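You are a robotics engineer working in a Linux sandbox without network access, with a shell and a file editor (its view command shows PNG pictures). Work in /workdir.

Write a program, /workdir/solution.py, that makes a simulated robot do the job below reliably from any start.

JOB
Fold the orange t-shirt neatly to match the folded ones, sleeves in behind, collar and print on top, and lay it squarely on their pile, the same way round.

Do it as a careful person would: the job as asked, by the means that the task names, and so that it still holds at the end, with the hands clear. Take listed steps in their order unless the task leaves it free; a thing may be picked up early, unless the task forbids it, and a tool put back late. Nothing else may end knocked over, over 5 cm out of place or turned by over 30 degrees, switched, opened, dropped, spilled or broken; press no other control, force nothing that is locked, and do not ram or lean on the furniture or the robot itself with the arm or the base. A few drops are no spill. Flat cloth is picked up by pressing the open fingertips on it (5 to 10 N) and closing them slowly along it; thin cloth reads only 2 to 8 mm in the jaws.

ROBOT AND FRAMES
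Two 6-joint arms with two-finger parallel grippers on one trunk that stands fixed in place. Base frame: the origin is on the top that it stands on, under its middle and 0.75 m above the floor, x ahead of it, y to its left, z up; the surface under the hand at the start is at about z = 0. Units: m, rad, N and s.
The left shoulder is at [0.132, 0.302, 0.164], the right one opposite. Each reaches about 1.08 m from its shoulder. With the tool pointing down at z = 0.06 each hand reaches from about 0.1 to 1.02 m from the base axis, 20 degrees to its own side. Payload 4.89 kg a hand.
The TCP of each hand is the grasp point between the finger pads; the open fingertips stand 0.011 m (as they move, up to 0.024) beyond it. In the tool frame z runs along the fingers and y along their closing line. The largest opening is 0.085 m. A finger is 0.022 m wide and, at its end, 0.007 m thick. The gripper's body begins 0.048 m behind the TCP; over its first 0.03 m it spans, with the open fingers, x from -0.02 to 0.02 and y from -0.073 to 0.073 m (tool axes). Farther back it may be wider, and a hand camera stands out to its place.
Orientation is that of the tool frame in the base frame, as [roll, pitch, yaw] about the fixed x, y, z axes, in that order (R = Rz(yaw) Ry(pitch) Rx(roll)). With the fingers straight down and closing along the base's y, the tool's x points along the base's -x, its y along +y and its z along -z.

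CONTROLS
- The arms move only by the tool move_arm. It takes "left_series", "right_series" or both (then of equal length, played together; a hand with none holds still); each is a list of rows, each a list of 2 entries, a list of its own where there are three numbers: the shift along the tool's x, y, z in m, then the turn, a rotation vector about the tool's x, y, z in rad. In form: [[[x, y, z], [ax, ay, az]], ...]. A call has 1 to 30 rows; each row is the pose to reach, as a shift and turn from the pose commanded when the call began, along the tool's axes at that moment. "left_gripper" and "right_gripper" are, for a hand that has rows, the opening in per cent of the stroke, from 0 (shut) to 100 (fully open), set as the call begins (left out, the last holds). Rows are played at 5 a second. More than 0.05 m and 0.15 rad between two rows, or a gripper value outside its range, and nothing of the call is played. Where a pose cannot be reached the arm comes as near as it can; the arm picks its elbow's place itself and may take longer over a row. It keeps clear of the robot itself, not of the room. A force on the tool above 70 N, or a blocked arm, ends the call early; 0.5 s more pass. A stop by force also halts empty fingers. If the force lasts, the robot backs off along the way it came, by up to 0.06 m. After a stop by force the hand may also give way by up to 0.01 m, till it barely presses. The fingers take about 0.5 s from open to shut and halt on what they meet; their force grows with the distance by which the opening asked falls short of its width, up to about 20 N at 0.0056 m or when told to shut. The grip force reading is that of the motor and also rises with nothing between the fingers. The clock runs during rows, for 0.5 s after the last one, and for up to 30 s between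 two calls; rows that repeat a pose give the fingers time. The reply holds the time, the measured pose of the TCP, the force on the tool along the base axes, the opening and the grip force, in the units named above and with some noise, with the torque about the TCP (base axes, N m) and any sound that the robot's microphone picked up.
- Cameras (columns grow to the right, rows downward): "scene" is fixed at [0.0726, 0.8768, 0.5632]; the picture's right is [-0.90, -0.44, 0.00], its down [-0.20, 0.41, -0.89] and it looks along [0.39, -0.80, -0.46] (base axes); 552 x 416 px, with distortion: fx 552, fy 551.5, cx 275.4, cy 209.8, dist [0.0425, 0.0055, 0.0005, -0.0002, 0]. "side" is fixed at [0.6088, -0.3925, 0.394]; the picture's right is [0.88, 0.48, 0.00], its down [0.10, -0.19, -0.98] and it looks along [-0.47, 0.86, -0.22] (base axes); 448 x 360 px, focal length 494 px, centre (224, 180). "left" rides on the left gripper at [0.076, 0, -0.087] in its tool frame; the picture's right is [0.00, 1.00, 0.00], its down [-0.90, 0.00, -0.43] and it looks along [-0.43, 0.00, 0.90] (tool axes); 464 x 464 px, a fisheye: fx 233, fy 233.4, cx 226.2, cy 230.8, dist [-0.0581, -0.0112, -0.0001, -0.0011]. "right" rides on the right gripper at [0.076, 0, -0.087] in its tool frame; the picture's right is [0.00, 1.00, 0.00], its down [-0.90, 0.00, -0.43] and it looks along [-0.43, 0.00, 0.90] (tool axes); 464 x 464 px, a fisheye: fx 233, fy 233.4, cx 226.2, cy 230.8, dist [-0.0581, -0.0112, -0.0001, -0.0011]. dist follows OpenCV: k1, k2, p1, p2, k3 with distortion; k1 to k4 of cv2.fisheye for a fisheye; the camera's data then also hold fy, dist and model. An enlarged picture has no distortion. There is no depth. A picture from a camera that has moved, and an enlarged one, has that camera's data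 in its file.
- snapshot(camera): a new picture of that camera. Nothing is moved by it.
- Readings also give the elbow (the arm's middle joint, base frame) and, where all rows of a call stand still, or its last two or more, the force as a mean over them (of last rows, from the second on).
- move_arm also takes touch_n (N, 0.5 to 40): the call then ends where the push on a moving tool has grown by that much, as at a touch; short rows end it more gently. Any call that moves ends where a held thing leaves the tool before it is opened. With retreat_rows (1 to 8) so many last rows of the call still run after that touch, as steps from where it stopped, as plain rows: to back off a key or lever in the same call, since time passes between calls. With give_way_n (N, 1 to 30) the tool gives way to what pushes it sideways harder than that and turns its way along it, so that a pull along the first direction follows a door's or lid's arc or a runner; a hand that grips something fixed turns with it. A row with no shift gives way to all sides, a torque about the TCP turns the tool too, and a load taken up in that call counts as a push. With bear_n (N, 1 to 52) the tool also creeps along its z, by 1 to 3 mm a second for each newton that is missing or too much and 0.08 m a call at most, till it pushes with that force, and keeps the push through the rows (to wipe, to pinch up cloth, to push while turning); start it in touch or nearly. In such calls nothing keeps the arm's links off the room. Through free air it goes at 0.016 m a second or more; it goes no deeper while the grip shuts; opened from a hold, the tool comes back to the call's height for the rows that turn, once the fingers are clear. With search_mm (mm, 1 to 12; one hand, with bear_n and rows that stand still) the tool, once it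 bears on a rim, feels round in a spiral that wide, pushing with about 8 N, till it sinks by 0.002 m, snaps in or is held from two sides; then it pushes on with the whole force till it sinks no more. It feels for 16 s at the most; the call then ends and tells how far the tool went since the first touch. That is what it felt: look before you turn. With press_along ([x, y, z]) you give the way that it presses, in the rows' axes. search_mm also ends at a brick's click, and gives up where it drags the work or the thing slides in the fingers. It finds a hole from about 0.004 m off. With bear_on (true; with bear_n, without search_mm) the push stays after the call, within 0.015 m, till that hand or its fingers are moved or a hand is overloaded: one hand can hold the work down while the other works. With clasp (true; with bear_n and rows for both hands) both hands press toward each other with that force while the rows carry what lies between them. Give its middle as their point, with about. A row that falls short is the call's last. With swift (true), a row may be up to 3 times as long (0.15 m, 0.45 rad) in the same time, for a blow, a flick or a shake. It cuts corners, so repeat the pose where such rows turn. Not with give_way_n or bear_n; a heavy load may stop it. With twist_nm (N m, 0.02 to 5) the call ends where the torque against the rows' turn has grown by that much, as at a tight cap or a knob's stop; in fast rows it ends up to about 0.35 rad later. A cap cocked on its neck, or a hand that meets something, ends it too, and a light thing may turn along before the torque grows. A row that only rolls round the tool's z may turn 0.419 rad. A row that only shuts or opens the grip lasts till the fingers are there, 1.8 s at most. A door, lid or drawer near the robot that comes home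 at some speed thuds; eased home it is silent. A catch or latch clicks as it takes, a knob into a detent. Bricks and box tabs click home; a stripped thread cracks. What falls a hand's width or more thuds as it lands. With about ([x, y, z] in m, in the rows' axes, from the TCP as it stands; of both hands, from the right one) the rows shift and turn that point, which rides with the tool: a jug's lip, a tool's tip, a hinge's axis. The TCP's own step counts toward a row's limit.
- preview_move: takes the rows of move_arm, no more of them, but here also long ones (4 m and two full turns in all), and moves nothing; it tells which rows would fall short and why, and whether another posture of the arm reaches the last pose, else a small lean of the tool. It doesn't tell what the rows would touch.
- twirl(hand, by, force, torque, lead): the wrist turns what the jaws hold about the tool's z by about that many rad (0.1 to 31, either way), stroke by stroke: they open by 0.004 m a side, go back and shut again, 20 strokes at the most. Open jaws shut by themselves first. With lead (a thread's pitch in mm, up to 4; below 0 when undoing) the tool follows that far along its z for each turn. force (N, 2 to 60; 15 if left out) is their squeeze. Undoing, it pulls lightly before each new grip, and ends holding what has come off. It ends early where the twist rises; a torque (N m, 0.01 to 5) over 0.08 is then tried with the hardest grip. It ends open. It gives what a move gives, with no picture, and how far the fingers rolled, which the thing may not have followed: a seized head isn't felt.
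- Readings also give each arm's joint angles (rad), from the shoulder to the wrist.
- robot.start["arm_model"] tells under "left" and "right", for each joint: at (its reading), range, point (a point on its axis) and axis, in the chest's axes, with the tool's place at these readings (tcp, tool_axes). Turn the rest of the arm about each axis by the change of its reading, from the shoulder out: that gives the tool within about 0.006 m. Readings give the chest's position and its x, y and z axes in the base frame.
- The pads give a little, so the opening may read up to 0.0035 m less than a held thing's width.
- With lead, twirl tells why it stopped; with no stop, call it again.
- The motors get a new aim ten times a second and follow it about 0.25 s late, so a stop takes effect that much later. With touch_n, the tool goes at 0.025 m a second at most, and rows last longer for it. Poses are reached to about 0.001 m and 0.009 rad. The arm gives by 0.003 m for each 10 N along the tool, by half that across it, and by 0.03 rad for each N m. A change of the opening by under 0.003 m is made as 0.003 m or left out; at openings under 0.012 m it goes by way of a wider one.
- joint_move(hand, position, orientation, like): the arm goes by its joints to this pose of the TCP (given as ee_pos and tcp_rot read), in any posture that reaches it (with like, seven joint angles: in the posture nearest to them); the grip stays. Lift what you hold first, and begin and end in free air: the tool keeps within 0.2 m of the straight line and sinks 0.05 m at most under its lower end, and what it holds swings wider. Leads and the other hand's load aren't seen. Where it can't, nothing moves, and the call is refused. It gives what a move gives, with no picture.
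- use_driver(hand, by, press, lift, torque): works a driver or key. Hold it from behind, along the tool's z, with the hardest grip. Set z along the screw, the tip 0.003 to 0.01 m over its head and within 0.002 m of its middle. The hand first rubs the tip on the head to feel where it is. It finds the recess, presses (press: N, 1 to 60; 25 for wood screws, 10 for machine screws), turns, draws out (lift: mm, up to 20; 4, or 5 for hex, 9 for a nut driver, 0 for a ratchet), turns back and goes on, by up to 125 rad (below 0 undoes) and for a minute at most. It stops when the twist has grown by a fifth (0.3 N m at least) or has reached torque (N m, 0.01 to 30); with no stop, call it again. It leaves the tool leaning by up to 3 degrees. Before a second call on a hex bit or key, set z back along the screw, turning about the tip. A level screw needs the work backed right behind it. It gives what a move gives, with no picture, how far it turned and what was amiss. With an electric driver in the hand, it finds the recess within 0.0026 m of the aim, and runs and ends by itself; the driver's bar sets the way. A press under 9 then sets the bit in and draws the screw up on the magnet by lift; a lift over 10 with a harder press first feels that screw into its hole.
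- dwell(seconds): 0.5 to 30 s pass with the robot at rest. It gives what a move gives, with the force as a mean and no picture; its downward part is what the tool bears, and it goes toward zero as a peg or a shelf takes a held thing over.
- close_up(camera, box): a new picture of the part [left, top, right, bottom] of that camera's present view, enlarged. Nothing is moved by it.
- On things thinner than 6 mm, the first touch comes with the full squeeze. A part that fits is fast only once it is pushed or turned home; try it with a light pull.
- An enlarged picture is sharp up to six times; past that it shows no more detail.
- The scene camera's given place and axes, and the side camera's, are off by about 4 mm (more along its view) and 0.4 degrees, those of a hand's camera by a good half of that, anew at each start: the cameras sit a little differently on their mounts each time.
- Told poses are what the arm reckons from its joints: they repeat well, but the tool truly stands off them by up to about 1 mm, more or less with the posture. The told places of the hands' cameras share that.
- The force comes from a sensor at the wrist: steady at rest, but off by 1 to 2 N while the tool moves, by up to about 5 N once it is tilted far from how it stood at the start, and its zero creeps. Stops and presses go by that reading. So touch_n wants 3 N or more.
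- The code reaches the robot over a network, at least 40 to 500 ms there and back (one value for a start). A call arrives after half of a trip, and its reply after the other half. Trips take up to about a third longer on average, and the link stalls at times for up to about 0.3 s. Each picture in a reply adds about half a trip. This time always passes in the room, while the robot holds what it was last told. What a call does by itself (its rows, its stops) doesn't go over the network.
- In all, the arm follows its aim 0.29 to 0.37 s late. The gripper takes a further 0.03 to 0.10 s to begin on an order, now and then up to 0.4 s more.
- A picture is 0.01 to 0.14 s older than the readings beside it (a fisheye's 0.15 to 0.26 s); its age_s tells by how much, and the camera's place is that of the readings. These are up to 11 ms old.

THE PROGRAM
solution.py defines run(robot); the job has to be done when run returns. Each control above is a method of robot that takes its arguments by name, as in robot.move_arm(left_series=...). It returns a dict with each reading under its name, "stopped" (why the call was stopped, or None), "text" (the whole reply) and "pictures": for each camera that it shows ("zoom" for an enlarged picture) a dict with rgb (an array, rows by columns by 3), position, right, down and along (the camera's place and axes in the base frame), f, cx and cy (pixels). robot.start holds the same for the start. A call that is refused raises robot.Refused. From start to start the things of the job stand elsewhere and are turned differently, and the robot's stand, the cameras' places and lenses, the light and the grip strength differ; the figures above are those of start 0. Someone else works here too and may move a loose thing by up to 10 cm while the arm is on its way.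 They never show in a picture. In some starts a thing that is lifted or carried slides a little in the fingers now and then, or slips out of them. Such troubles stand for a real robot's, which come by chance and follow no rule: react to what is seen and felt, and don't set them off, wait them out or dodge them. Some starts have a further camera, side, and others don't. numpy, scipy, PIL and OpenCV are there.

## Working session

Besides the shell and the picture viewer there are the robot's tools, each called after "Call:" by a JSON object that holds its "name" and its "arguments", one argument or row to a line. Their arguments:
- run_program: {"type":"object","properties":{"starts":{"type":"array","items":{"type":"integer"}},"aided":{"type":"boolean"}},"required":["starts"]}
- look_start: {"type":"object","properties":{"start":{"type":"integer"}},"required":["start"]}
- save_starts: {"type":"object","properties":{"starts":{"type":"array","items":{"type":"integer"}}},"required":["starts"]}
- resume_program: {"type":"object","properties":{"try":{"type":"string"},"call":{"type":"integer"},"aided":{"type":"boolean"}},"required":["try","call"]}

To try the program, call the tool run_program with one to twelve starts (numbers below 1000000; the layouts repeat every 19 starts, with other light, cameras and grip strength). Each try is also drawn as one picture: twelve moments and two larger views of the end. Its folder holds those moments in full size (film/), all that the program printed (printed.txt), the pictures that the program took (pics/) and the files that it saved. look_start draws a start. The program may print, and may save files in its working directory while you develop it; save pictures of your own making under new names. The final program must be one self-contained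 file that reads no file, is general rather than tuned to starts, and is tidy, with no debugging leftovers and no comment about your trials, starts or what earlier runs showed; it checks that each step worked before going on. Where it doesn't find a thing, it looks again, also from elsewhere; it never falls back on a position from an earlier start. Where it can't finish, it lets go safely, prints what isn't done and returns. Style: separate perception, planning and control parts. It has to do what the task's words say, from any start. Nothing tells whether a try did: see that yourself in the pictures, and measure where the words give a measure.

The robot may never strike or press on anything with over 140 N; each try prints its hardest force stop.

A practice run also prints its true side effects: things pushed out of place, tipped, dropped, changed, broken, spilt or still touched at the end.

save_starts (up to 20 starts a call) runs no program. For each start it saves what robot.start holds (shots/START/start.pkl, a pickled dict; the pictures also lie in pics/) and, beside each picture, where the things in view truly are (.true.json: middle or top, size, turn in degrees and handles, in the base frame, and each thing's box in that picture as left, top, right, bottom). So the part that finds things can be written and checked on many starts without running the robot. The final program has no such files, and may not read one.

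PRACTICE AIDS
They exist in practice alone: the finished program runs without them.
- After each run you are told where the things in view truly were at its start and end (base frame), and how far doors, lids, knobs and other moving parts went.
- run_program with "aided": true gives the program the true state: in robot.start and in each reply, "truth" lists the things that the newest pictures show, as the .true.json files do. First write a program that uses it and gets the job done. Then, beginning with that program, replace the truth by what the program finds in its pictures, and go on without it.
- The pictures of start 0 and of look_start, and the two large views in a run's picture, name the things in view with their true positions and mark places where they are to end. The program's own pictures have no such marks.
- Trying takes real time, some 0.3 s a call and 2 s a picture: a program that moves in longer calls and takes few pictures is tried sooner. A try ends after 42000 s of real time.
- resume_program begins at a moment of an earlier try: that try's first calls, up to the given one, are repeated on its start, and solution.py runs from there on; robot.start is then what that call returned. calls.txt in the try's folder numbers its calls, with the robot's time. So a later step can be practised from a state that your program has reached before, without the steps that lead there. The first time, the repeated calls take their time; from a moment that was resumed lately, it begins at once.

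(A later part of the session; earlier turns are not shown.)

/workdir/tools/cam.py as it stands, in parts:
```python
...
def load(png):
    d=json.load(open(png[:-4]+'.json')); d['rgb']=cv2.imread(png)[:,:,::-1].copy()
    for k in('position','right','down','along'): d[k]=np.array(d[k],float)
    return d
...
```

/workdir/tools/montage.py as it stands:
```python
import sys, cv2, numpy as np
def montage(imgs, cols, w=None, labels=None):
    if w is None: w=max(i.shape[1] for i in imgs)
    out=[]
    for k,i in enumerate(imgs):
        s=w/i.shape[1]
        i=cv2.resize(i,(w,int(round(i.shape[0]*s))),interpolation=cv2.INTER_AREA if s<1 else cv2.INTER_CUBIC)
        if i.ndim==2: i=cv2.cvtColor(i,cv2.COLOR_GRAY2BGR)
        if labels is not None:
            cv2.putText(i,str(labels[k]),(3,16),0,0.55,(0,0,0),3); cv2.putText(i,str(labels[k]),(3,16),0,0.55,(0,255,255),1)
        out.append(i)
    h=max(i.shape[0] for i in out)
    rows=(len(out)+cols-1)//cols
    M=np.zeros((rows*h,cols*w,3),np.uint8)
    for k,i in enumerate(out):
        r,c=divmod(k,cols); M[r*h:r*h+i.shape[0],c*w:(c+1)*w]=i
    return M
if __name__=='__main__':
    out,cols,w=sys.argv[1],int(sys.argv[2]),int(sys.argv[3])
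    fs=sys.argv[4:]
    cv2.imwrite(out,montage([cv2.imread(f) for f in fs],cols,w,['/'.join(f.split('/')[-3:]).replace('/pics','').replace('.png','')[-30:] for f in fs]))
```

View /workdir/viz/a.png

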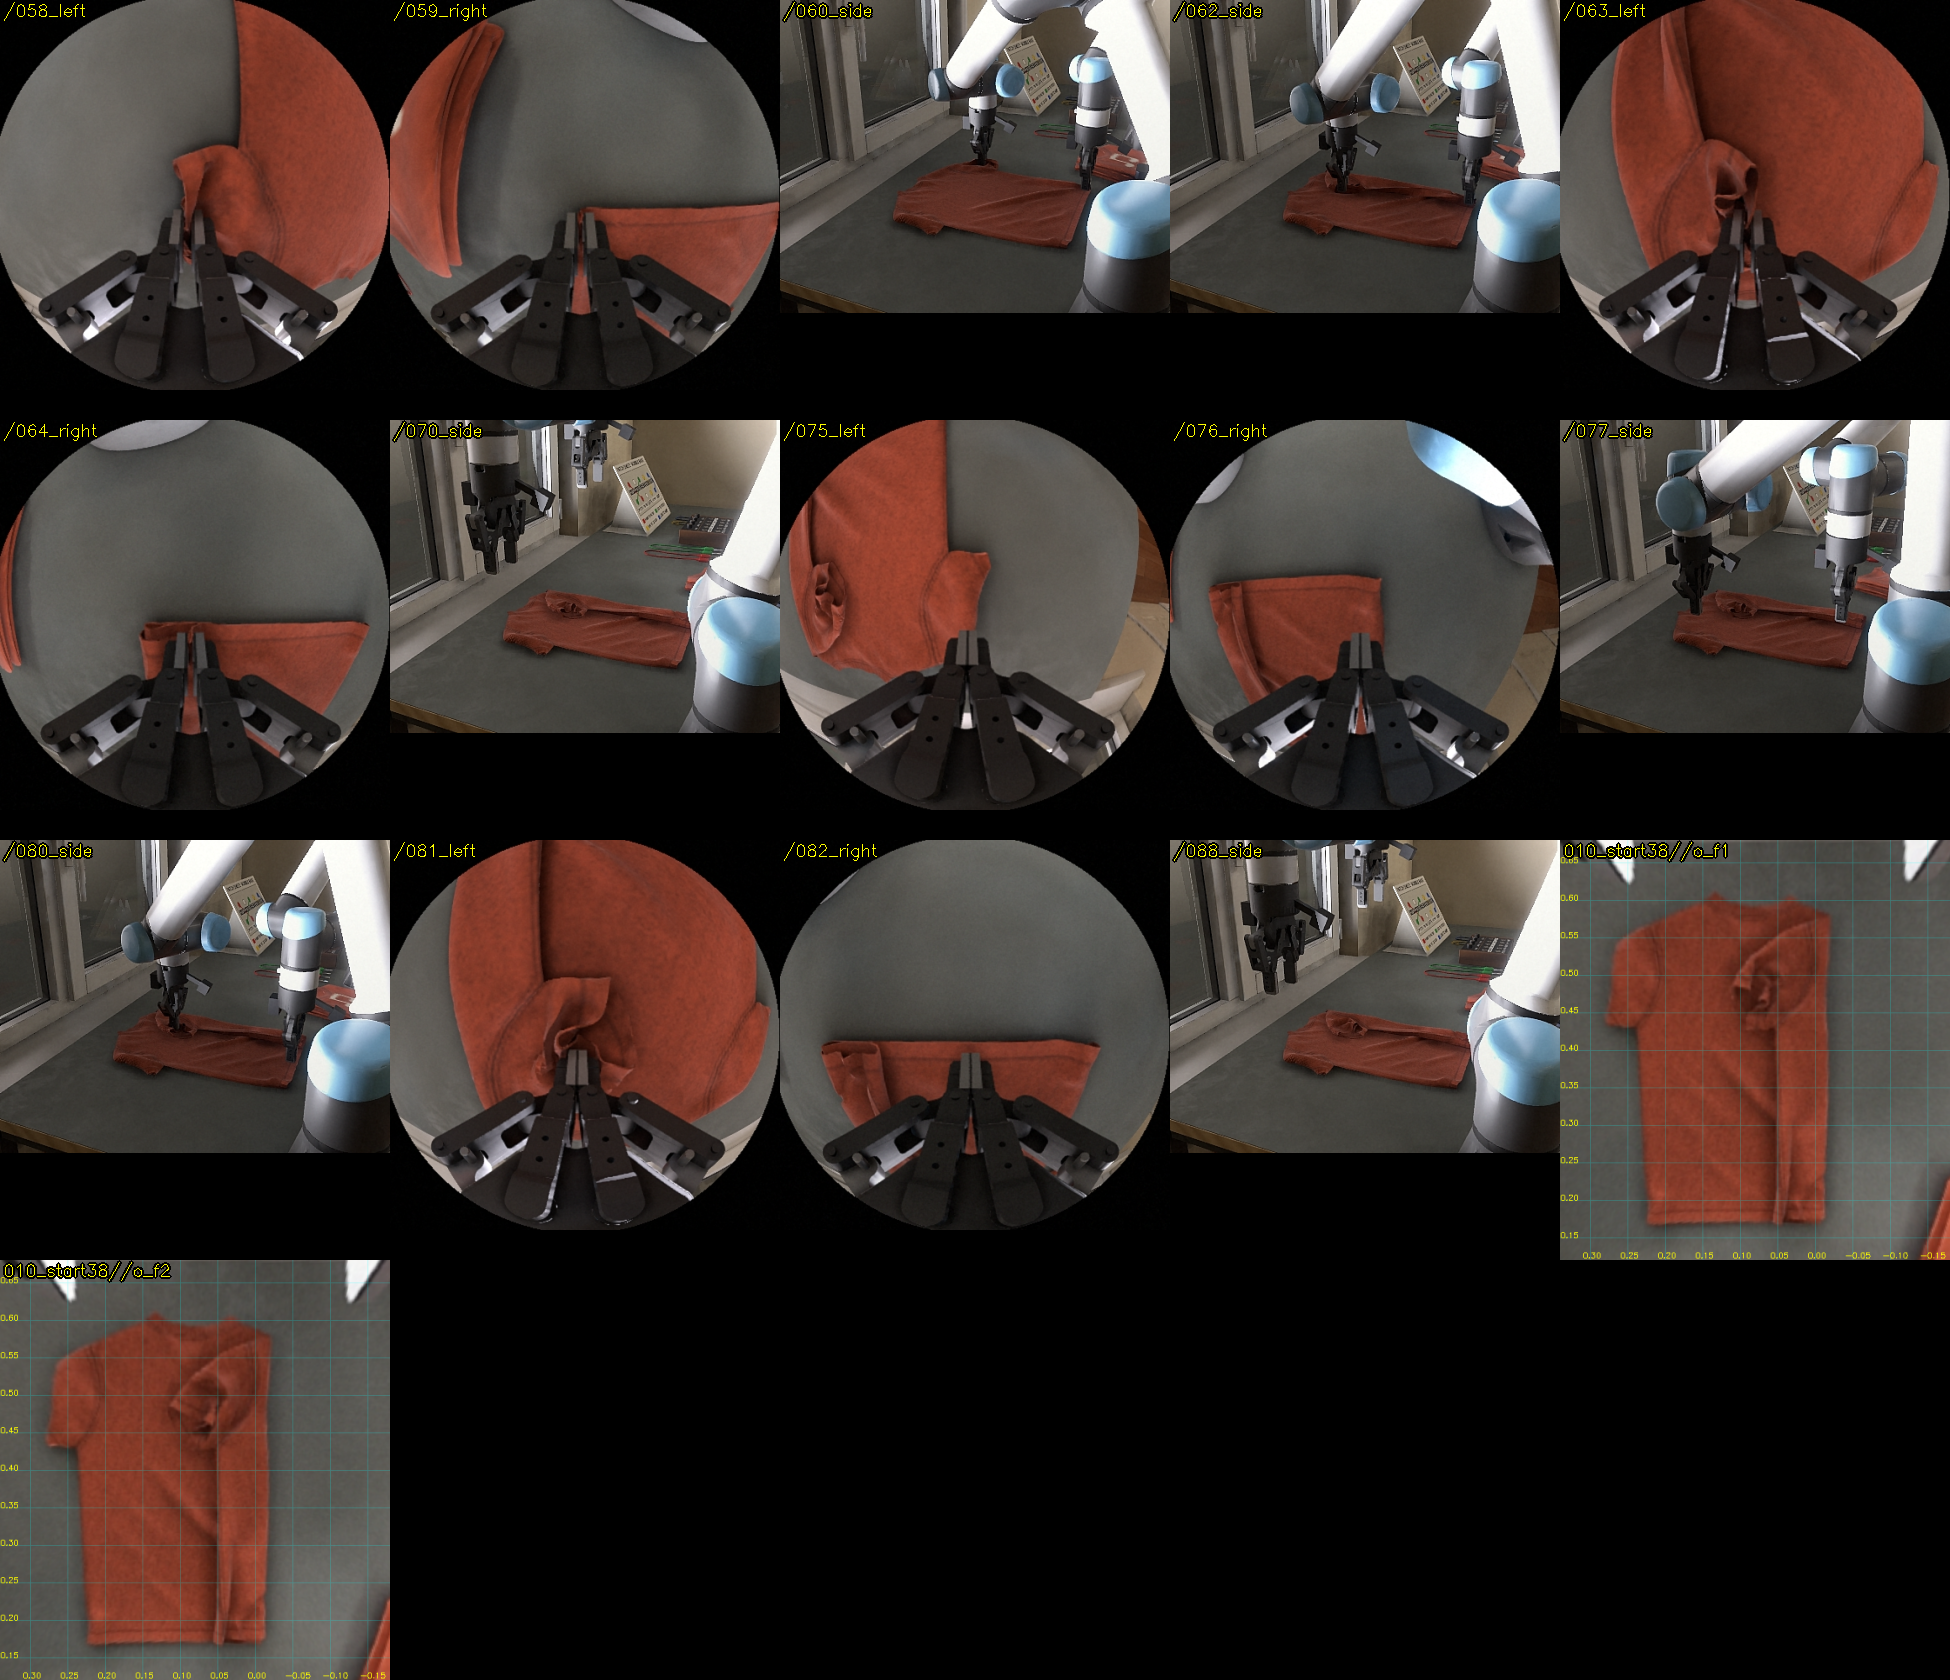

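```bash
cd /workdir; ls; ls runs | head -80; cat dev/lib.py; cat solution.py
```

```text
dev
pics
runs
shots
solution.py
start0
tools
viz
002_start4
003_start4
004_start0
005_start0
005_start17
005_start4
006_start0
007_start0
007_start12
007_start16
007_start5
008_start0
008_start12
008_start13
008_start16
008_start19
008_start24
008_start31
008_start32
008_start35
008_start38
008_start43
008_start5
009_start38
010_start38
import numpy as np, cv2, time, sys, os, json
from scipy.spatial.transform import Rotation as Rot, Slerp
sys.path.insert(0,'/workdir/tools')
from cam import *
from montage import montage
DOWN=np.diag([-1.,1,-1])
def Rz(a): return Rot.from_euler('z',a,degrees=True).as_matrix()
def Ry(a): return Rot.from_euler('y',a,degrees=True).as_matrix()
def Rx(a): return Rot.from_euler('x',a,degrees=True).as_matrix()
def down(yaw=0,pitch=0,roll=0):
    "yaw: heading of the camera's forward tilt; pitch>0 tips the fingers toward that heading"
    return Rz(yaw)@Ry(-pitch)@Rx(roll)@DOWN
def ang(A,B): return np.linalg.norm(Rot.from_matrix(A.T@B).as_rotvec())
class Bot:
    def __init__(s,robot):
        s.r=robot; s.last=robot.start; s.p={}; s.R={}; s.n=0; s.sync(); s.truth=robot.start.get('truth')
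    def meas(s,h): return np.array(s.last[h+'_ee_pos']),Rot.from_euler('xyz',s.last[h+'_tcp_rot']).as_matrix()
    def sync(s,hs=('left','right')):
        for h in hs: s.p[h],s.R[h]=s.meas(h)
    def call(s,name,**k):
        t=time.time(); r=getattr(s.r,name)(**k); s.n+=1
        if 'left_ee_pos' in r: s.last=r
        if r.get('truth') is not None: s.truth=r['truth']
        s.dt=time.time()-t
        return r
    def shirt(s):
        for t in s.truth or []:
            if t['name']=='orange t-shirt': return t
    def rows(s,h,poses):
        return [[(s.R[h].T@(p-s.p[h])).tolist(),Rot.from_matrix(s.R[h].T@R).as_rotvec().tolist()] for p,R in poses]
    def play(s,paths,grip=None,verbose=True,**k):
        n=len(next(iter(paths.values())))
        for i in range(0,n,30):
            a=dict(k)
            for h,P in paths.items():
                a[h+'_series']=s.rows(h,P[i:i+30])
                if grip and h in grip and i==0: a[h+'_gripper']=grip[h]
            r=s.call('move_arm',**a)
            for h,P in paths.items():
                s.p[h],s.R[h]=P[i:i+30][-1]
                p,R=s.meas(h)
                if r['stopped'] or 'bear_n' in k or np.linalg.norm(p-s.p[h])>0.008 or ang(R,s.R[h])>0.05: s.sync([h])
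            if verbose:
                extra=[l for l in r['text'].split('\n') if not any(l.startswith(x) for x in('t:','left_','right_','chest')) and 'joints allow' not in l]
                print('#%d t=%.1f (%.0fs)'%(s.n,r['t'],s.dt),*['%s %s o=%.4f F=%s'%(h[0],r[h+'_ee_pos'],r[h+'_opening'],r[h+'_force']) for h in paths],r['stopped'] or '',*extra)
            if r['stopped']: break
        return r
    def path(s,left=None,right=None,v=0.2,w=0.7,hold=0):
        "waypoint lists (p,R) or p"
        W={h:x for h,x in(('left',left),('right',right)) if x is not None}
        cur={h:(s.p[h],s.R[h]) for h in W}; out={h:[] for h in W}
        for j in range(len(next(iter(W.values())))):
            nxt={}
            for h in W:
                x=W[h][j]
                nxt[h]=(np.array(x[0],float),x[1]) if len(x)==2 else (np.array(x,float),cur[h][1])
            n=max(1,*[int(np.ceil(max(np.linalg.norm(nxt[h][0]-cur[h][0])/(v*0.2),ang(cur[h][1],nxt[h][1])/(w*0.2)))) for h in W])
            for h in W:
                rv=Rot.from_matrix(cur[h][1].T@nxt[h][1]).as_rotvec()
                for i in range(1,n+1): out[h].append((cur[h][0]+(nxt[h][0]-cur[h][0])*i/n,cur[h][1]@Rot.from_rotvec(rv*i/n).as_matrix()))
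            cur=nxt
        for h in W: out[h]+=[out[h][-1]]*hold
        return out
    def go(s,left=None,right=None,v=0.2,w=0.7,hold=0,grip=None,**k):
        return s.play(s.path(left,right,v,w,hold),grip,**k)
    def grip(s,n=3,**g):
        k={x:g.pop(x) for x in list(g) if x not in('left','right')}
        return s.play({h:[(s.p[h],s.R[h])]*n for h in g},g,**k)
    def snap(s,c):
        return s.call('snapshot',camera=c)['pictures'][c]
    def zoom(s,c,box):
        return s.call('close_up',camera=c,box=[int(x) for x in box])['pictures']['zoom']
    def show(s,*cs,name='a',w=560,cols=None):
        ps=[s.snap(c) if isinstance(c,str) else c for c in cs]
        ims=[(p['rgb'] if isinstance(p,dict) else p)[:,:,::-1].copy() for p in ps]
        cv2.imwrite('/workdir/viz/%s.png'%name,montage(ims,cols or min(3,len(ims)),w))
        return ps
def box_for(cam,P,rad):
    "square picture box around a ball"
    U,_=project(cam,np.array(P,float)); d=np.linalg.norm(np.array(P)-cam['position']); r=rad/d*cam['f']
    h,w=cam['rgb'].shape[:2]
    return [max(0,U[0]-r),max(0,U[1]-r),min(w,U[0]+r),min(h,U[1]+r)]
def handcam(b,h):
    c0=b.r.start['pictures'][h]; p0=np.array(b.r.start[h+'_ee_pos']); R0=Rot.from_euler('xyz',b.r.start[h+'_tcp_rot']).as_matrix()
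    p,R=b.meas(h); c=dict(c0); M=R@R0.T
    c['position']=p+M@(c0['position']-p0)
    for k in('right','down','along'): c[k]=M@c0[k]
    return c
def tr(b):
    s=b.shirt()
    if s: print('  TRUTH c',s['centre'],'own',s['own_corners'],'neck',s['neck'],'open',s['lies_open'],'top',s['top_z'])
    return s
def ext(o): return 0.024-0.057*(1-np.sqrt(1-((o/2-0.005)/0.057)**2))
def pinch(b,T,o=0.045,z0=0.0,above=0.07):
    "T: hand -> (x,y,yaw)"
    b.go(**{h:[((t[0],t[1],z0+above),down(t[2]))] for h,t in T.items()},grip={h:o/0.085*100 for h in T},v=0.24)
    b.go(**{h:[(t[0],t[1],z0+ext(o)+0.0005)] for h,t in T.items()},v=0.1)
    b.grip(n=1,**{h:0 for h in T})
def which(robot):
    import pickle
    for i in range(19):
        s=pickle.load(open('/workdir/shots/%d/start.pkl'%i,'rb'))
        if np.allclose(s['left_ee_pos'],robot.start['left_ee_pos'],atol=2e-3) and np.allclose(s['right_ee_pos'],robot.start['right_ee_pos'],atol=2e-3): return i
def u2(a): return np.array([np.cos(np.radians(a)),np.sin(np.radians(a))])
def startno(): return int(os.getcwd().split('start')[-1].split('_')[0])
def pinch2(b,T,o=0.045,force=6,z0=0.0,above=0.06,near=0.010,n=3,mode=0):
    "T: hand -> (x,y,yaw)"
    b.go(**{h:[((t[0],t[1],z0+above),down(t[2])),((t[0],t[1],z0+ext(o)+near),down(t[2]))] for h,t in T.items()},grip={h:o/0.085*100 for h in T},v=0.24)
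    if mode==0:
        b.play({h:[(b.p[h],b.R[h])]*n for h in T},bear_n=force)
        b.play({h:[(b.p[h],b.R[h])]*1 for h in T},{h:0 for h in T},bear_n=force)
    elif mode==1:
        b.play({h:[(b.p[h],b.R[h])]*n for h in T},bear_n=force)
        b.play({h:[(b.p[h]+[0,0,0.0015*i],b.R[h]) for i in (1,2,3)] for h in T},{h:0 for h in T})
    else:
        b.play({h:[(b.p[h]+[0,0,0.001*i],b.R[h]) for i in (1,2,3)] for h in T},{h:0 for h in T})
import contextlib, functools
def logged(f):
    @functools.wraps(f)
    def g(robot):
        t=time.time()
        with open('log.txt','w',buffering=1) as o, contextlib.redirect_stdout(o):
            print(time.ctime()); f(robot)
        print('%.0f s real'%(time.time()-t))
    return g
def grab(b,T,o=0.04,force=6,z0=0.0,above=0.06,pre=None):
    "T: hand -> (x,y,R)"
    b.go(**{h:[((t[0],t[1],z0+above),t[2]),((t[0],t[1],z0+ext(o)+0.004),t[2])] for h,t in T.items()},grip={h:o/0.085*100 for h in T},v=0.24)
    b.play({h:[(b.p[h],b.R[h])]*3 for h in T},bear_n=force)
    b.play({h:[(b.p[h],b.R[h])]*1 for h in T},{h:0 for h in T},bear_n=force)
def arc(p0,p1,h,R0,R1,n):
    out=[]; rv=Rot.from_matrix(R0.T@R1).as_rotvec(); p0=np.array(p0,float); p1=np.array(p1,float)
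    for i in range(1,n+1):
        a=np.pi*i/n; s=(1-np.cos(a))/2
        out.append((p0+(p1-p0)*s+[0,0,h*np.sin(a)],R0@Rot.from_rotvec(rv*i/n).as_matrix()))
    return out
def grab2(b,T,o=0.035,z0=0.0,above=0.08,lift=0.002):
    "T: hand -> (x,y,R); plain position control"
    z=z0+ext(o)+0.002
    b.go(**{h:[((t[0],t[1],z0+above),t[2]),((t[0],t[1],z+0.008),t[2]),((t[0],t[1],z),t[2])] for h,t in T.items()},grip={h:o/0.085*100 for h in T},v=0.24)
    b.play({h:[(b.p[h]+[0,0,lift],b.R[h])] for h in T},{h:0 for h in T})
def ortho(pics,B,z=0.004):
    acc=0;w=0
    for p in pics:
        im,ok=top(p,*B,z=z); acc=acc+im*1.0;w=w+ok
    return grid((acc/np.maximum(w,1)[...,None]).astype(np.uint8)[:,:,::-1],*B,step=0.05)
import sys
sys.path.insert(0,'/workdir/dev')
from lib import *
@logged
def run(robot):
    b=Bot(robot); D=down(0)
    b.go(left=[b.p['left']+[0.005,0,0.1],(0.45,0.3,0.2)],right=[b.p['right'],(0.25,-0.1,0.2)],v=0.24)
    def look(name):
        b.go(left=[b.p['left']+[0,0,0.1],((0.45,0.38,0.25),D)],right=[b.p['right']+[0,0,0.1],((0.42,0.06,0.33),D)],grip={'left':60,'right':60},v=0.24)
        b.grip(n=1,right=100)
        p=b.snap('right'); tr(b); cv2.imwrite('o_%s.png'%name,ortho([p],(0.12,0.68,-0.18,0.34,0.001))); b.snap('side')
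    def fold(T,line,sg,o=0.035):
        grab2(b,{h:(*t,D) for h,t in T.items()},o=o); b.snap('left'); b.snap('right'); b.snap('side'); tr(b)
        P={}
        for h,t in T.items():
            r=abs(t[1]-line)
            P[h]=arc(b.p[h],(t[0],line+sg*r,0.034),0.8*r,D,D,10)
        b.play(P); b.snap('side'); b.snap('left'); b.snap('right'); tr(b)
        b.grip(n=1,left=35,right=35)
    fold({'left':(0.485,-0.112),'right':(0.185,-0.062)},-0.014,1)
    look('f1')
    b.go(left=[(0.47,0.27,0.2)],right=[(0.22,0.18,0.2)],v=0.24)
    s=tr(b); h=max(s['own_corners'][:2],key=lambda p:p[1]); dy=h[1]-0.225
    fold({'left':(0.485,0.26+dy),'right':(h[0]+0.012,h[1]-0.01)},0.17+dy,-1)
    look('f2')
```

```bash
cd /workdir; cat tools/cam.py tools/montage.py tools/last; ls shots/0 shots/0/pics; ls runs/010_start38 runs/010_start38/pics
```

```text
import numpy as np, cv2, json, pickle, glob
def load(png):
    d=json.load(open(png[:-4]+'.json')); d['rgb']=cv2.imread(png)[:,:,::-1].copy()
    for k in('position','right','down','along'): d[k]=np.array(d[k],float)
    return d
def project(c,P):
    P=np.asarray(P,float); d=P-c['position']
    x,y,z=d@c['right'],d@c['down'],d@c['along']
    fx=c['f'];fy=c.get('fy',fx); m=c.get('model'); k=c.get('dist')
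    if m=='fisheye':
        r=np.hypot(x,y)+1e-12; t=np.arctan2(r,z); td=t*(1+k[0]*t**2+k[1]*t**4+k[2]*t**6+k[3]*t**8)
        u,v=td*x/r,td*y/r; ok=t<1.15
    else:
        ok=z>0.02; z=np.where(ok,z,1); u,v=x/z,y/z; r2=u*u+v*v; ok=ok&(r2<1.5)
        if m=='radial':
            g=1+k[0]*r2+k[1]*r2**2+k[4]*r2**3
            u,v=u*g+2*k[2]*u*v+k[3]*(r2+2*u*u),v*g+k[2]*(r2+2*v*v)+2*k[3]*u*v
    U=np.stack([fx*u+c['cx'],fy*v+c['cy']],-1)
    h,w=c['rgb'].shape[:2]
    ok=ok&(U[...,0]>=0)&(U[...,0]<w-1)&(U[...,1]>=0)&(U[...,1]<h-1)
    if m=='fisheye': ok&=np.hypot(U[...,0]-c['cx'],U[...,1]-c['cy'])<232
    return U,ok
def rays(c,U):
    U=np.asarray(U,float); fx=c['f'];fy=c.get('fy',fx); m=c.get('model'); k=c.get('dist')
    u,v=(U[...,0]-c['cx'])/fx,(U[...,1]-c['cy'])/fy
    if m=='fisheye':
        td=np.hypot(u,v)+1e-12; t=td.copy()
        for _ in range(20): t=td/(1+k[0]*t**2+k[1]*t**4+k[2]*t**6+k[3]*t**8)
        x,y,z=np.sin(t)*u/td,np.sin(t)*v/td,np.cos(t)
    else:
        x,y=u.copy(),v.copy()
        if m=='radial':
            for _ in range(10):
                r2=x*x+y*y; g=1+k[0]*r2+k[1]*r2**2; x,y=u/g,v/g
        z=np.ones_like(x)
    D=x[...,None]*c['right']+y[...,None]*c['down']+z[...,None]*c['along']
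    return D/np.linalg.norm(D,axis=-1,keepdims=True)
def onplane(c,U,z=0):
    D=rays(c,U); t=(z-c['position'][2])/D[...,2]; return c['position']+t[...,None]*D
def top(c,x0,x1,y0,y1,res,z=0):
    X,Y=np.meshgrid(np.arange(x1,x0,-res),np.arange(y1,y0,-res),indexing='ij')
    U,ok=project(c,np.stack([X,Y,np.full_like(X,z)],-1))
    im=cv2.remap(c['rgb'],U[...,0].astype(np.float32),U[...,1].astype(np.float32),cv2.INTER_LINEAR); im[~ok]=0
    return im,ok
def grid(im,x0,x1,y0,y1,res,step=0.1):
    im=im.copy(); ov=im.copy()
    for x in np.arange(np.ceil(x0/step)*step,x1,step):
        r=int(round((x1-x)/res)); cv2.line(ov,(0,r),(im.shape[1],r),(255,255,0),1)
    for y in np.arange(np.ceil(y0/step)*step,y1,step):
        r=int(round((y1-y)/res)); cv2.line(ov,(r,0),(r,im.shape[0]),(255,255,0),1)
    im=cv2.addWeighted(im,0.75,ov,0.25,0)
    for x in np.arange(np.ceil(x0/step)*step,x1,step):
        r=int(round((x1-x)/res)); cv2.putText(im,'%.2f'%x,(0,r),0,0.35,(0,255,255),1)
    for y in np.arange(np.ceil(y0/step)*step,y1,step):
        r=int(round((y1-y)/res)); cv2.putText(im,'%.2f'%y,(r-10,im.shape[0]-3),0,0.35,(0,255,255),1)
    return im
import sys, cv2, numpy as np
def montage(imgs, cols, w=None, labels=None):
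    if w is None: w=max(i.shape[1] for i in imgs)
    out=[]
    for k,i in enumerate(imgs):
        s=w/i.shape[1]
        i=cv2.resize(i,(w,int(round(i.shape[0]*s))),interpolation=cv2.INTER_AREA if s<1 else cv2.INTER_CUBIC)
        if i.ndim==2: i=cv2.cvtColor(i,cv2.COLOR_GRAY2BGR)
        if labels is not None:
            cv2.putText(i,str(labels[k]),(3,16),0,0.55,(0,0,0),3); cv2.putText(i,str(labels[k]),(3,16),0,0.55,(0,255,255),1)
        out.append(i)
    h=max(i.shape[0] for i in out)
    rows=(len(out)+cols-1)//cols
    M=np.zeros((rows*h,cols*w,3),np.uint8)
    for k,i in enumerate(out):
        r,c=divmod(k,cols); M[r*h:r*h+i.shape[0],c*w:(c+1)*w]=i
    return M
if __name__=='__main__':
    out,cols,w=sys.argv[1],int(sys.argv[2]),int(sys.argv[3])
    fs=sys.argv[4:]
    cv2.imwrite(out,montage([cv2.imread(f) for f in fs],cols,w,['/'.join(f.split('/')[-3:]).replace('/pics','').replace('.png','')[-30:] for f in fs]))
#!/bin/bash
# montage of the newest run's pictures: last [cols] [width] [first index]
d=$(ls -d /workdir/runs/*/ | tail -1)
python3 /workdir/tools/montage.py /workdir/viz/a.png ${1:-3} ${2:-560} $(ls $d/pics/*.png | grep -v '/000_' | tail -n +${3:-1})
echo $d; date
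shots/0:
pics
start.pkl

shots/0/pics:
000_left.json
000_left.png
000_left.true.json
000_right.json
000_right.png
000_right.true.json
000_scene.json
000_scene.png
000_scene.true.json
000_side.json
000_side.png
000_side.true.json
runs/010_start38:
calls.txt
film
film.png
log.txt
o_f1.png
o_f2.png
pics
printed.txt
solution.py

runs/010_start38/pics:
058_left.json
058_left.png
059_right.json
059_right.png
060_side.json
060_side.png
062_side.json
062_side.png
063_left.json
063_left.png
064_right.json
064_right.png
069_right.json
069_right.png
070_side.json
070_side.png
075_left.json
075_left.png
076_right.json
076_right.png
077_side.json
077_side.png
080_side.json
080_side.png
081_left.json
081_left.png
082_right.json
082_right.png
087_right.json
087_right.png
088_side.json
088_side.png
```

```bash
cd /workdir; python3 tools/montage.py viz/a.png 3 560 start0/pics/000_scene.png shots/4/pics/000_scene.png shots/17/pics/000_scene.png runs/010_start38/o_f1.png runs/010_start38/pics/070_side.png runs/010_start38/pics/069_right.png; cat shots/0/pics/000_scene.true.json; python3 -c "
import pickle
s=pickle.load(open('shots/0/start.pkl','rb'))
print(s.keys()); print(s['arm_model']); print(s['text'])"
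```

```text
{"time_s": 0.0, "things": [{"name": "orange t-shirt", "centre": [0.285, 0.34, 0.034], "corners": [[0.237, 0.27, 0.008], [0.349, 0.259, 0.011], [0.326, 0.431, 0.007], [0.214, 0.434, 0.003]], "top_z": 0.113, "own_corners": [[0.365, 0.335, 0.001], [0.293, 0.332, 0.001], [0.243, 0.441, 0.001], [0.331, 0.273, 0.001]], "lies_open": 0.18, "neck": [0.206, 0.361, 0.01], "box": [245, 305, 366, 420]}, {"name": "window handle", "centre": [0.779, 0.006, 0.377], "handles": [[0.771, 0.006, 0.338]], "moves": "turns", "axis": [-1.0, 0.0, 0.0], "pivot": [0.813, 0.006, 0.418], "now": 0.0, "shut_open": [0.0, 90.0], "box": [144, 54, 154, 78]}]}dict_keys(['stopped', 'text', 't', 'left_ee_pos', 'left_tcp_rot', 'left_force', 'left_ft_torque', 'left_opening', 'left_gripper_force', 'left_joint angles', 'left_elbow', 'right_ee_pos', 'right_tcp_rot', 'right_force', 'right_ft_torque', 'right_opening', 'right_gripper_force', 'right_joint angles', 'right_elbow', 'chest position', 'chest axes', 'pictures', 'arm_model'])
{'left': {'at': [-0.54751, -0.24906, 0.0, 1.93574, 1.68686, 1.57062, -0.54646], 'range': [[-2.96706, 2.96706], [-1.65806, 1.95477], [0.0, 0.0], [0.03491, 2.86234], [-1.15192, 4.76475], [-2.96706, 2.96706], [-3.05433, 3.05433]], 'point': [[0.06, 0.42, 0.0], [0.1318, 0.3022, 0.0], [0.1318, 0.3022, 0.0], [-0.0258, 0.3595, 0.4119], [0.3066, 0.5622, 0.3666], [0.3727, 0.4537, 0.3666], [0.4581, 0.5058, 0.2666]], 'axis': [[0.0, 0.0, -1.0], [-0.5205, 0.8538, 0.0], [0.0, 0.0, 0.0], [-0.5205, 0.8538, 0.0], [0.5205, -0.8538, 0.0], [0.8538, 0.5205, 0.0002], [-0.0002, 0.0, 1.0]], 'slides': [False, False, False, False, False, False, False], 'tcp': [0.4582, 0.5058, 0.1246], 'tool_axes': [[-1.0, -0.001, -0.0002], [-0.001, 1.0, 0.0], [0.0002, 0.0, -1.0]]}, 'right': {'at': [0.69604, 0.1117, 0.0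, 1.39557, 1.50849, 1.57027, 0.69464], 'range': [[-2.96706, 2.96706], [-1.65806, 1.95477], [0.0, 0.0], [0.03491, 2.86234], [-1.15192, 4.76475], [-2.96706, 2.96706], [-3.05433, 3.05433]], 'point': [[0.06, -0.42, 0.0], [-0.0285, -0.3141, 0.0], [-0.0285, -0.3141, 0.0], [0.0919, -0.3842, 0.4224], [0.3921, -0.1334, 0.4472], [0.3106, -0.0359, 0.4472], [0.3874, 0.0283, 0.3474]], 'axis': [[0.0, 0.0, 1.0], [-0.6412, 0.7673, 0.0], [0.0, 0.0, 0.0], [-0.6412, 0.7673, 0.0], [0.6412, -0.7673, 0.0], [-0.7673, -0.6412, -0.0012], [0.0006, 0.0011, -1.0]], 'slides': [False, False, False, False, False, False, False], 'tcp': [0.3875, 0.0285, 0.2053], 'tool_axes': [[-1.0, -0.0014, -0.0006], [-0.0014, 1.0, 0.0011], [0.0006, 0.0011, -1.0]]}}
t: 0.0
left_ee_pos: [0.4583, 0.506, 0.2886]
left_tcp_rot: [-3.141, 0.0, -3.14]
left_force: [0.0, 0.0, 0.0]
left_ft_torque: [0.0, 0.0, 0.0]
left_opening: 0.0852
left_gripper_force: 0.0
left_joint angles: [-0.548, -0.25, 0.0, 1.936, 1.686, 1.571, -0.546]
left_elbow: [-0.026, 0.3589, 0.5759]
right_ee_pos: [0.3876, 0.0284, 0.3693]
right_tcp_rot: [3.14, 0.0, -3.14]
right_force: [0.0, 0.0, 0.0]
right_ft_torque: [0.0, 0.0, 0.0]
right_opening: 0.0852
right_gripper_force: 0.1
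right_joint angles: [0.696, 0.112, 0.0, 1.396, 1.508, 1.571, 0.695]
right_elbow: [0.092, -0.3839, 0.5861]
chest position: [0.0, -0.0001, 0.1638]
chest axes: [[1.0, 0.0, 0.0], [0.0, 1.0, 0.0], [0.0, 0.0, 1.0]]
```

View /workdir/viz/a.png

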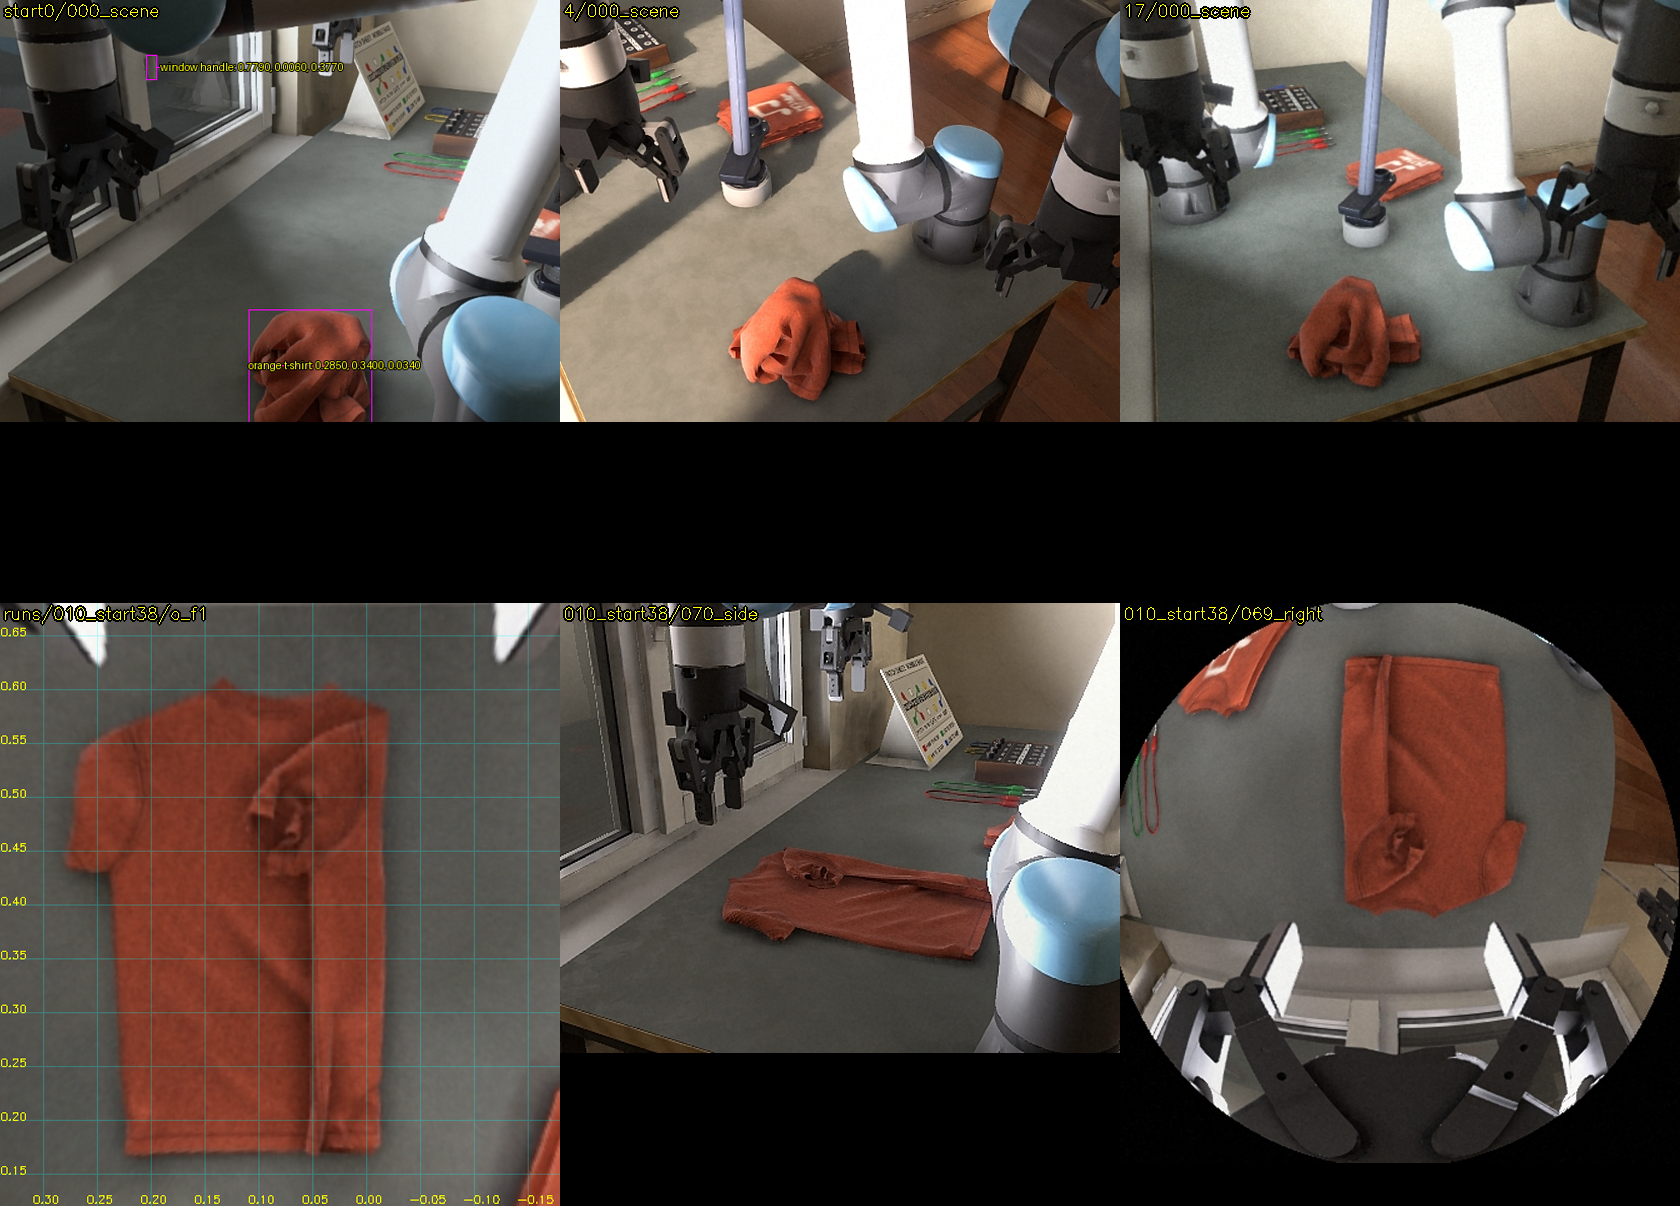

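```bash
cd /workdir; grep -l "folded" runs/*/printed.txt runs/*/log.txt shots/*/pics/*.true.json 2>/dev/null | head -30; python3 - <<'E'
import json,glob
for i in range(19):
    seen={}
    for f in glob.glob('shots/%d/pics/*.true.json'%i):
        for t in json.load(open(f))['things']:
            seen[t['name']]=t
    print(i,[ (n,t.get('centre'),t.get('size'),t.get('yaw')) for n,t in seen.items() if n!='orange t-shirt'], [f.split('_')[-1][:-4] for f in glob.glob('shots/%d/pics/*.png'%i)])
E
```

```text
shots/12/pics/000_left.true.json
shots/12/pics/000_right.true.json
shots/12/pics/000_scene.true.json
shots/12/pics/000_side.true.json
0 [('window handle', [0.779, 0.006, 0.377], None, None)] ['scene', 'left', 'right', 'side']
1 [] ['scene', 'left', 'right', 'side']
2 [] ['scene', 'left', 'right', 'side']
3 [] ['scene', 'left', 'right', 'side']
4 [('window handle', [0.414, -0.334, 0.377], None, None)] ['scene', 'left', 'right', 'side']
5 [] ['scene', 'left', 'right', 'side']
6 [('window handle', [0.414, -0.405, 0.377], None, None)] ['scene', 'left', 'right', 'side']
7 [] ['scene', 'left', 'right', 'side']
8 [('window handle', [0.414, -0.405, 0.377], None, None)] ['scene', 'left', 'right', 'side']
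9 [] ['scene', 'left', 'right', 'side']
10 [('window handle', [0.414, -0.405, 0.377], None, None)] ['scene', 'left', 'right', 'side']
11 [('window handle', [0.414, -0.405, 0.377], None, None)] ['scene', 'left', 'right', 'side']
12 [('folded orange t-shirt', [0.193, -0.067, 0.01], [0.189, 0.229, 0.021], -90.0)] ['scene', 'left', 'right', 'side']
13 [('window handle', [0.779, 0.006, 0.377], None, None)] ['scene', 'left', 'right', 'side']
14 [] ['scene', 'left', 'right', 'side']
15 [('window handle', [0.414, -0.334, 0.377], None, None)] ['scene', 'left', 'right', 'side']
16 [('window handle', [0.779, 0.006, 0.377], None, None)] ['scene', 'left', 'right', 'side']
17 [('window handle', [0.343, -0.405, 0.377], None, None)] ['scene', 'left', 'right', 'side']
18 [('window handle', [0.414, -0.405, 0.377], None, None)] ['scene', 'left', 'right', 'side']
```

```bash
cd /workdir; ls runs/005_start4/pics runs/005_start0/pics runs/005_start17/pics; ls viz
```

```text
runs/005_start0/pics:
000_left.json
000_left.png
000_right.json
000_right.png
000_scene.json
000_scene.png
000_side.json
000_side.png
004_left.json
004_left.png
005_right.json
005_right.png
006_scene.json
006_scene.png
008_right.json
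008_right.png
009_zoom.json
009_zoom.png

runs/005_start17/pics:
000_left.json
000_left.png
000_right.json
000_right.png
000_scene.json
000_scene.png
000_side.json
000_side.png
004_left.json
004_left.png
005_right.json
005_right.png
006_scene.json
006_scene.png
008_right.json
008_right.png
009_zoom.json
009_zoom.png

runs/005_start4/pics:
000_left.json
000_left.png
000_right.json
000_right.png
000_scene.json
000_scene.png
000_side.json
000_side.png
004_left.json
004_left.png
005_right.json
005_right.png
006_scene.json
006_scene.png
008_right.json
008_right.png
009_zoom.json
009_zoom.png
a.png
all_left.png
all_right.png
all_scene.png
```

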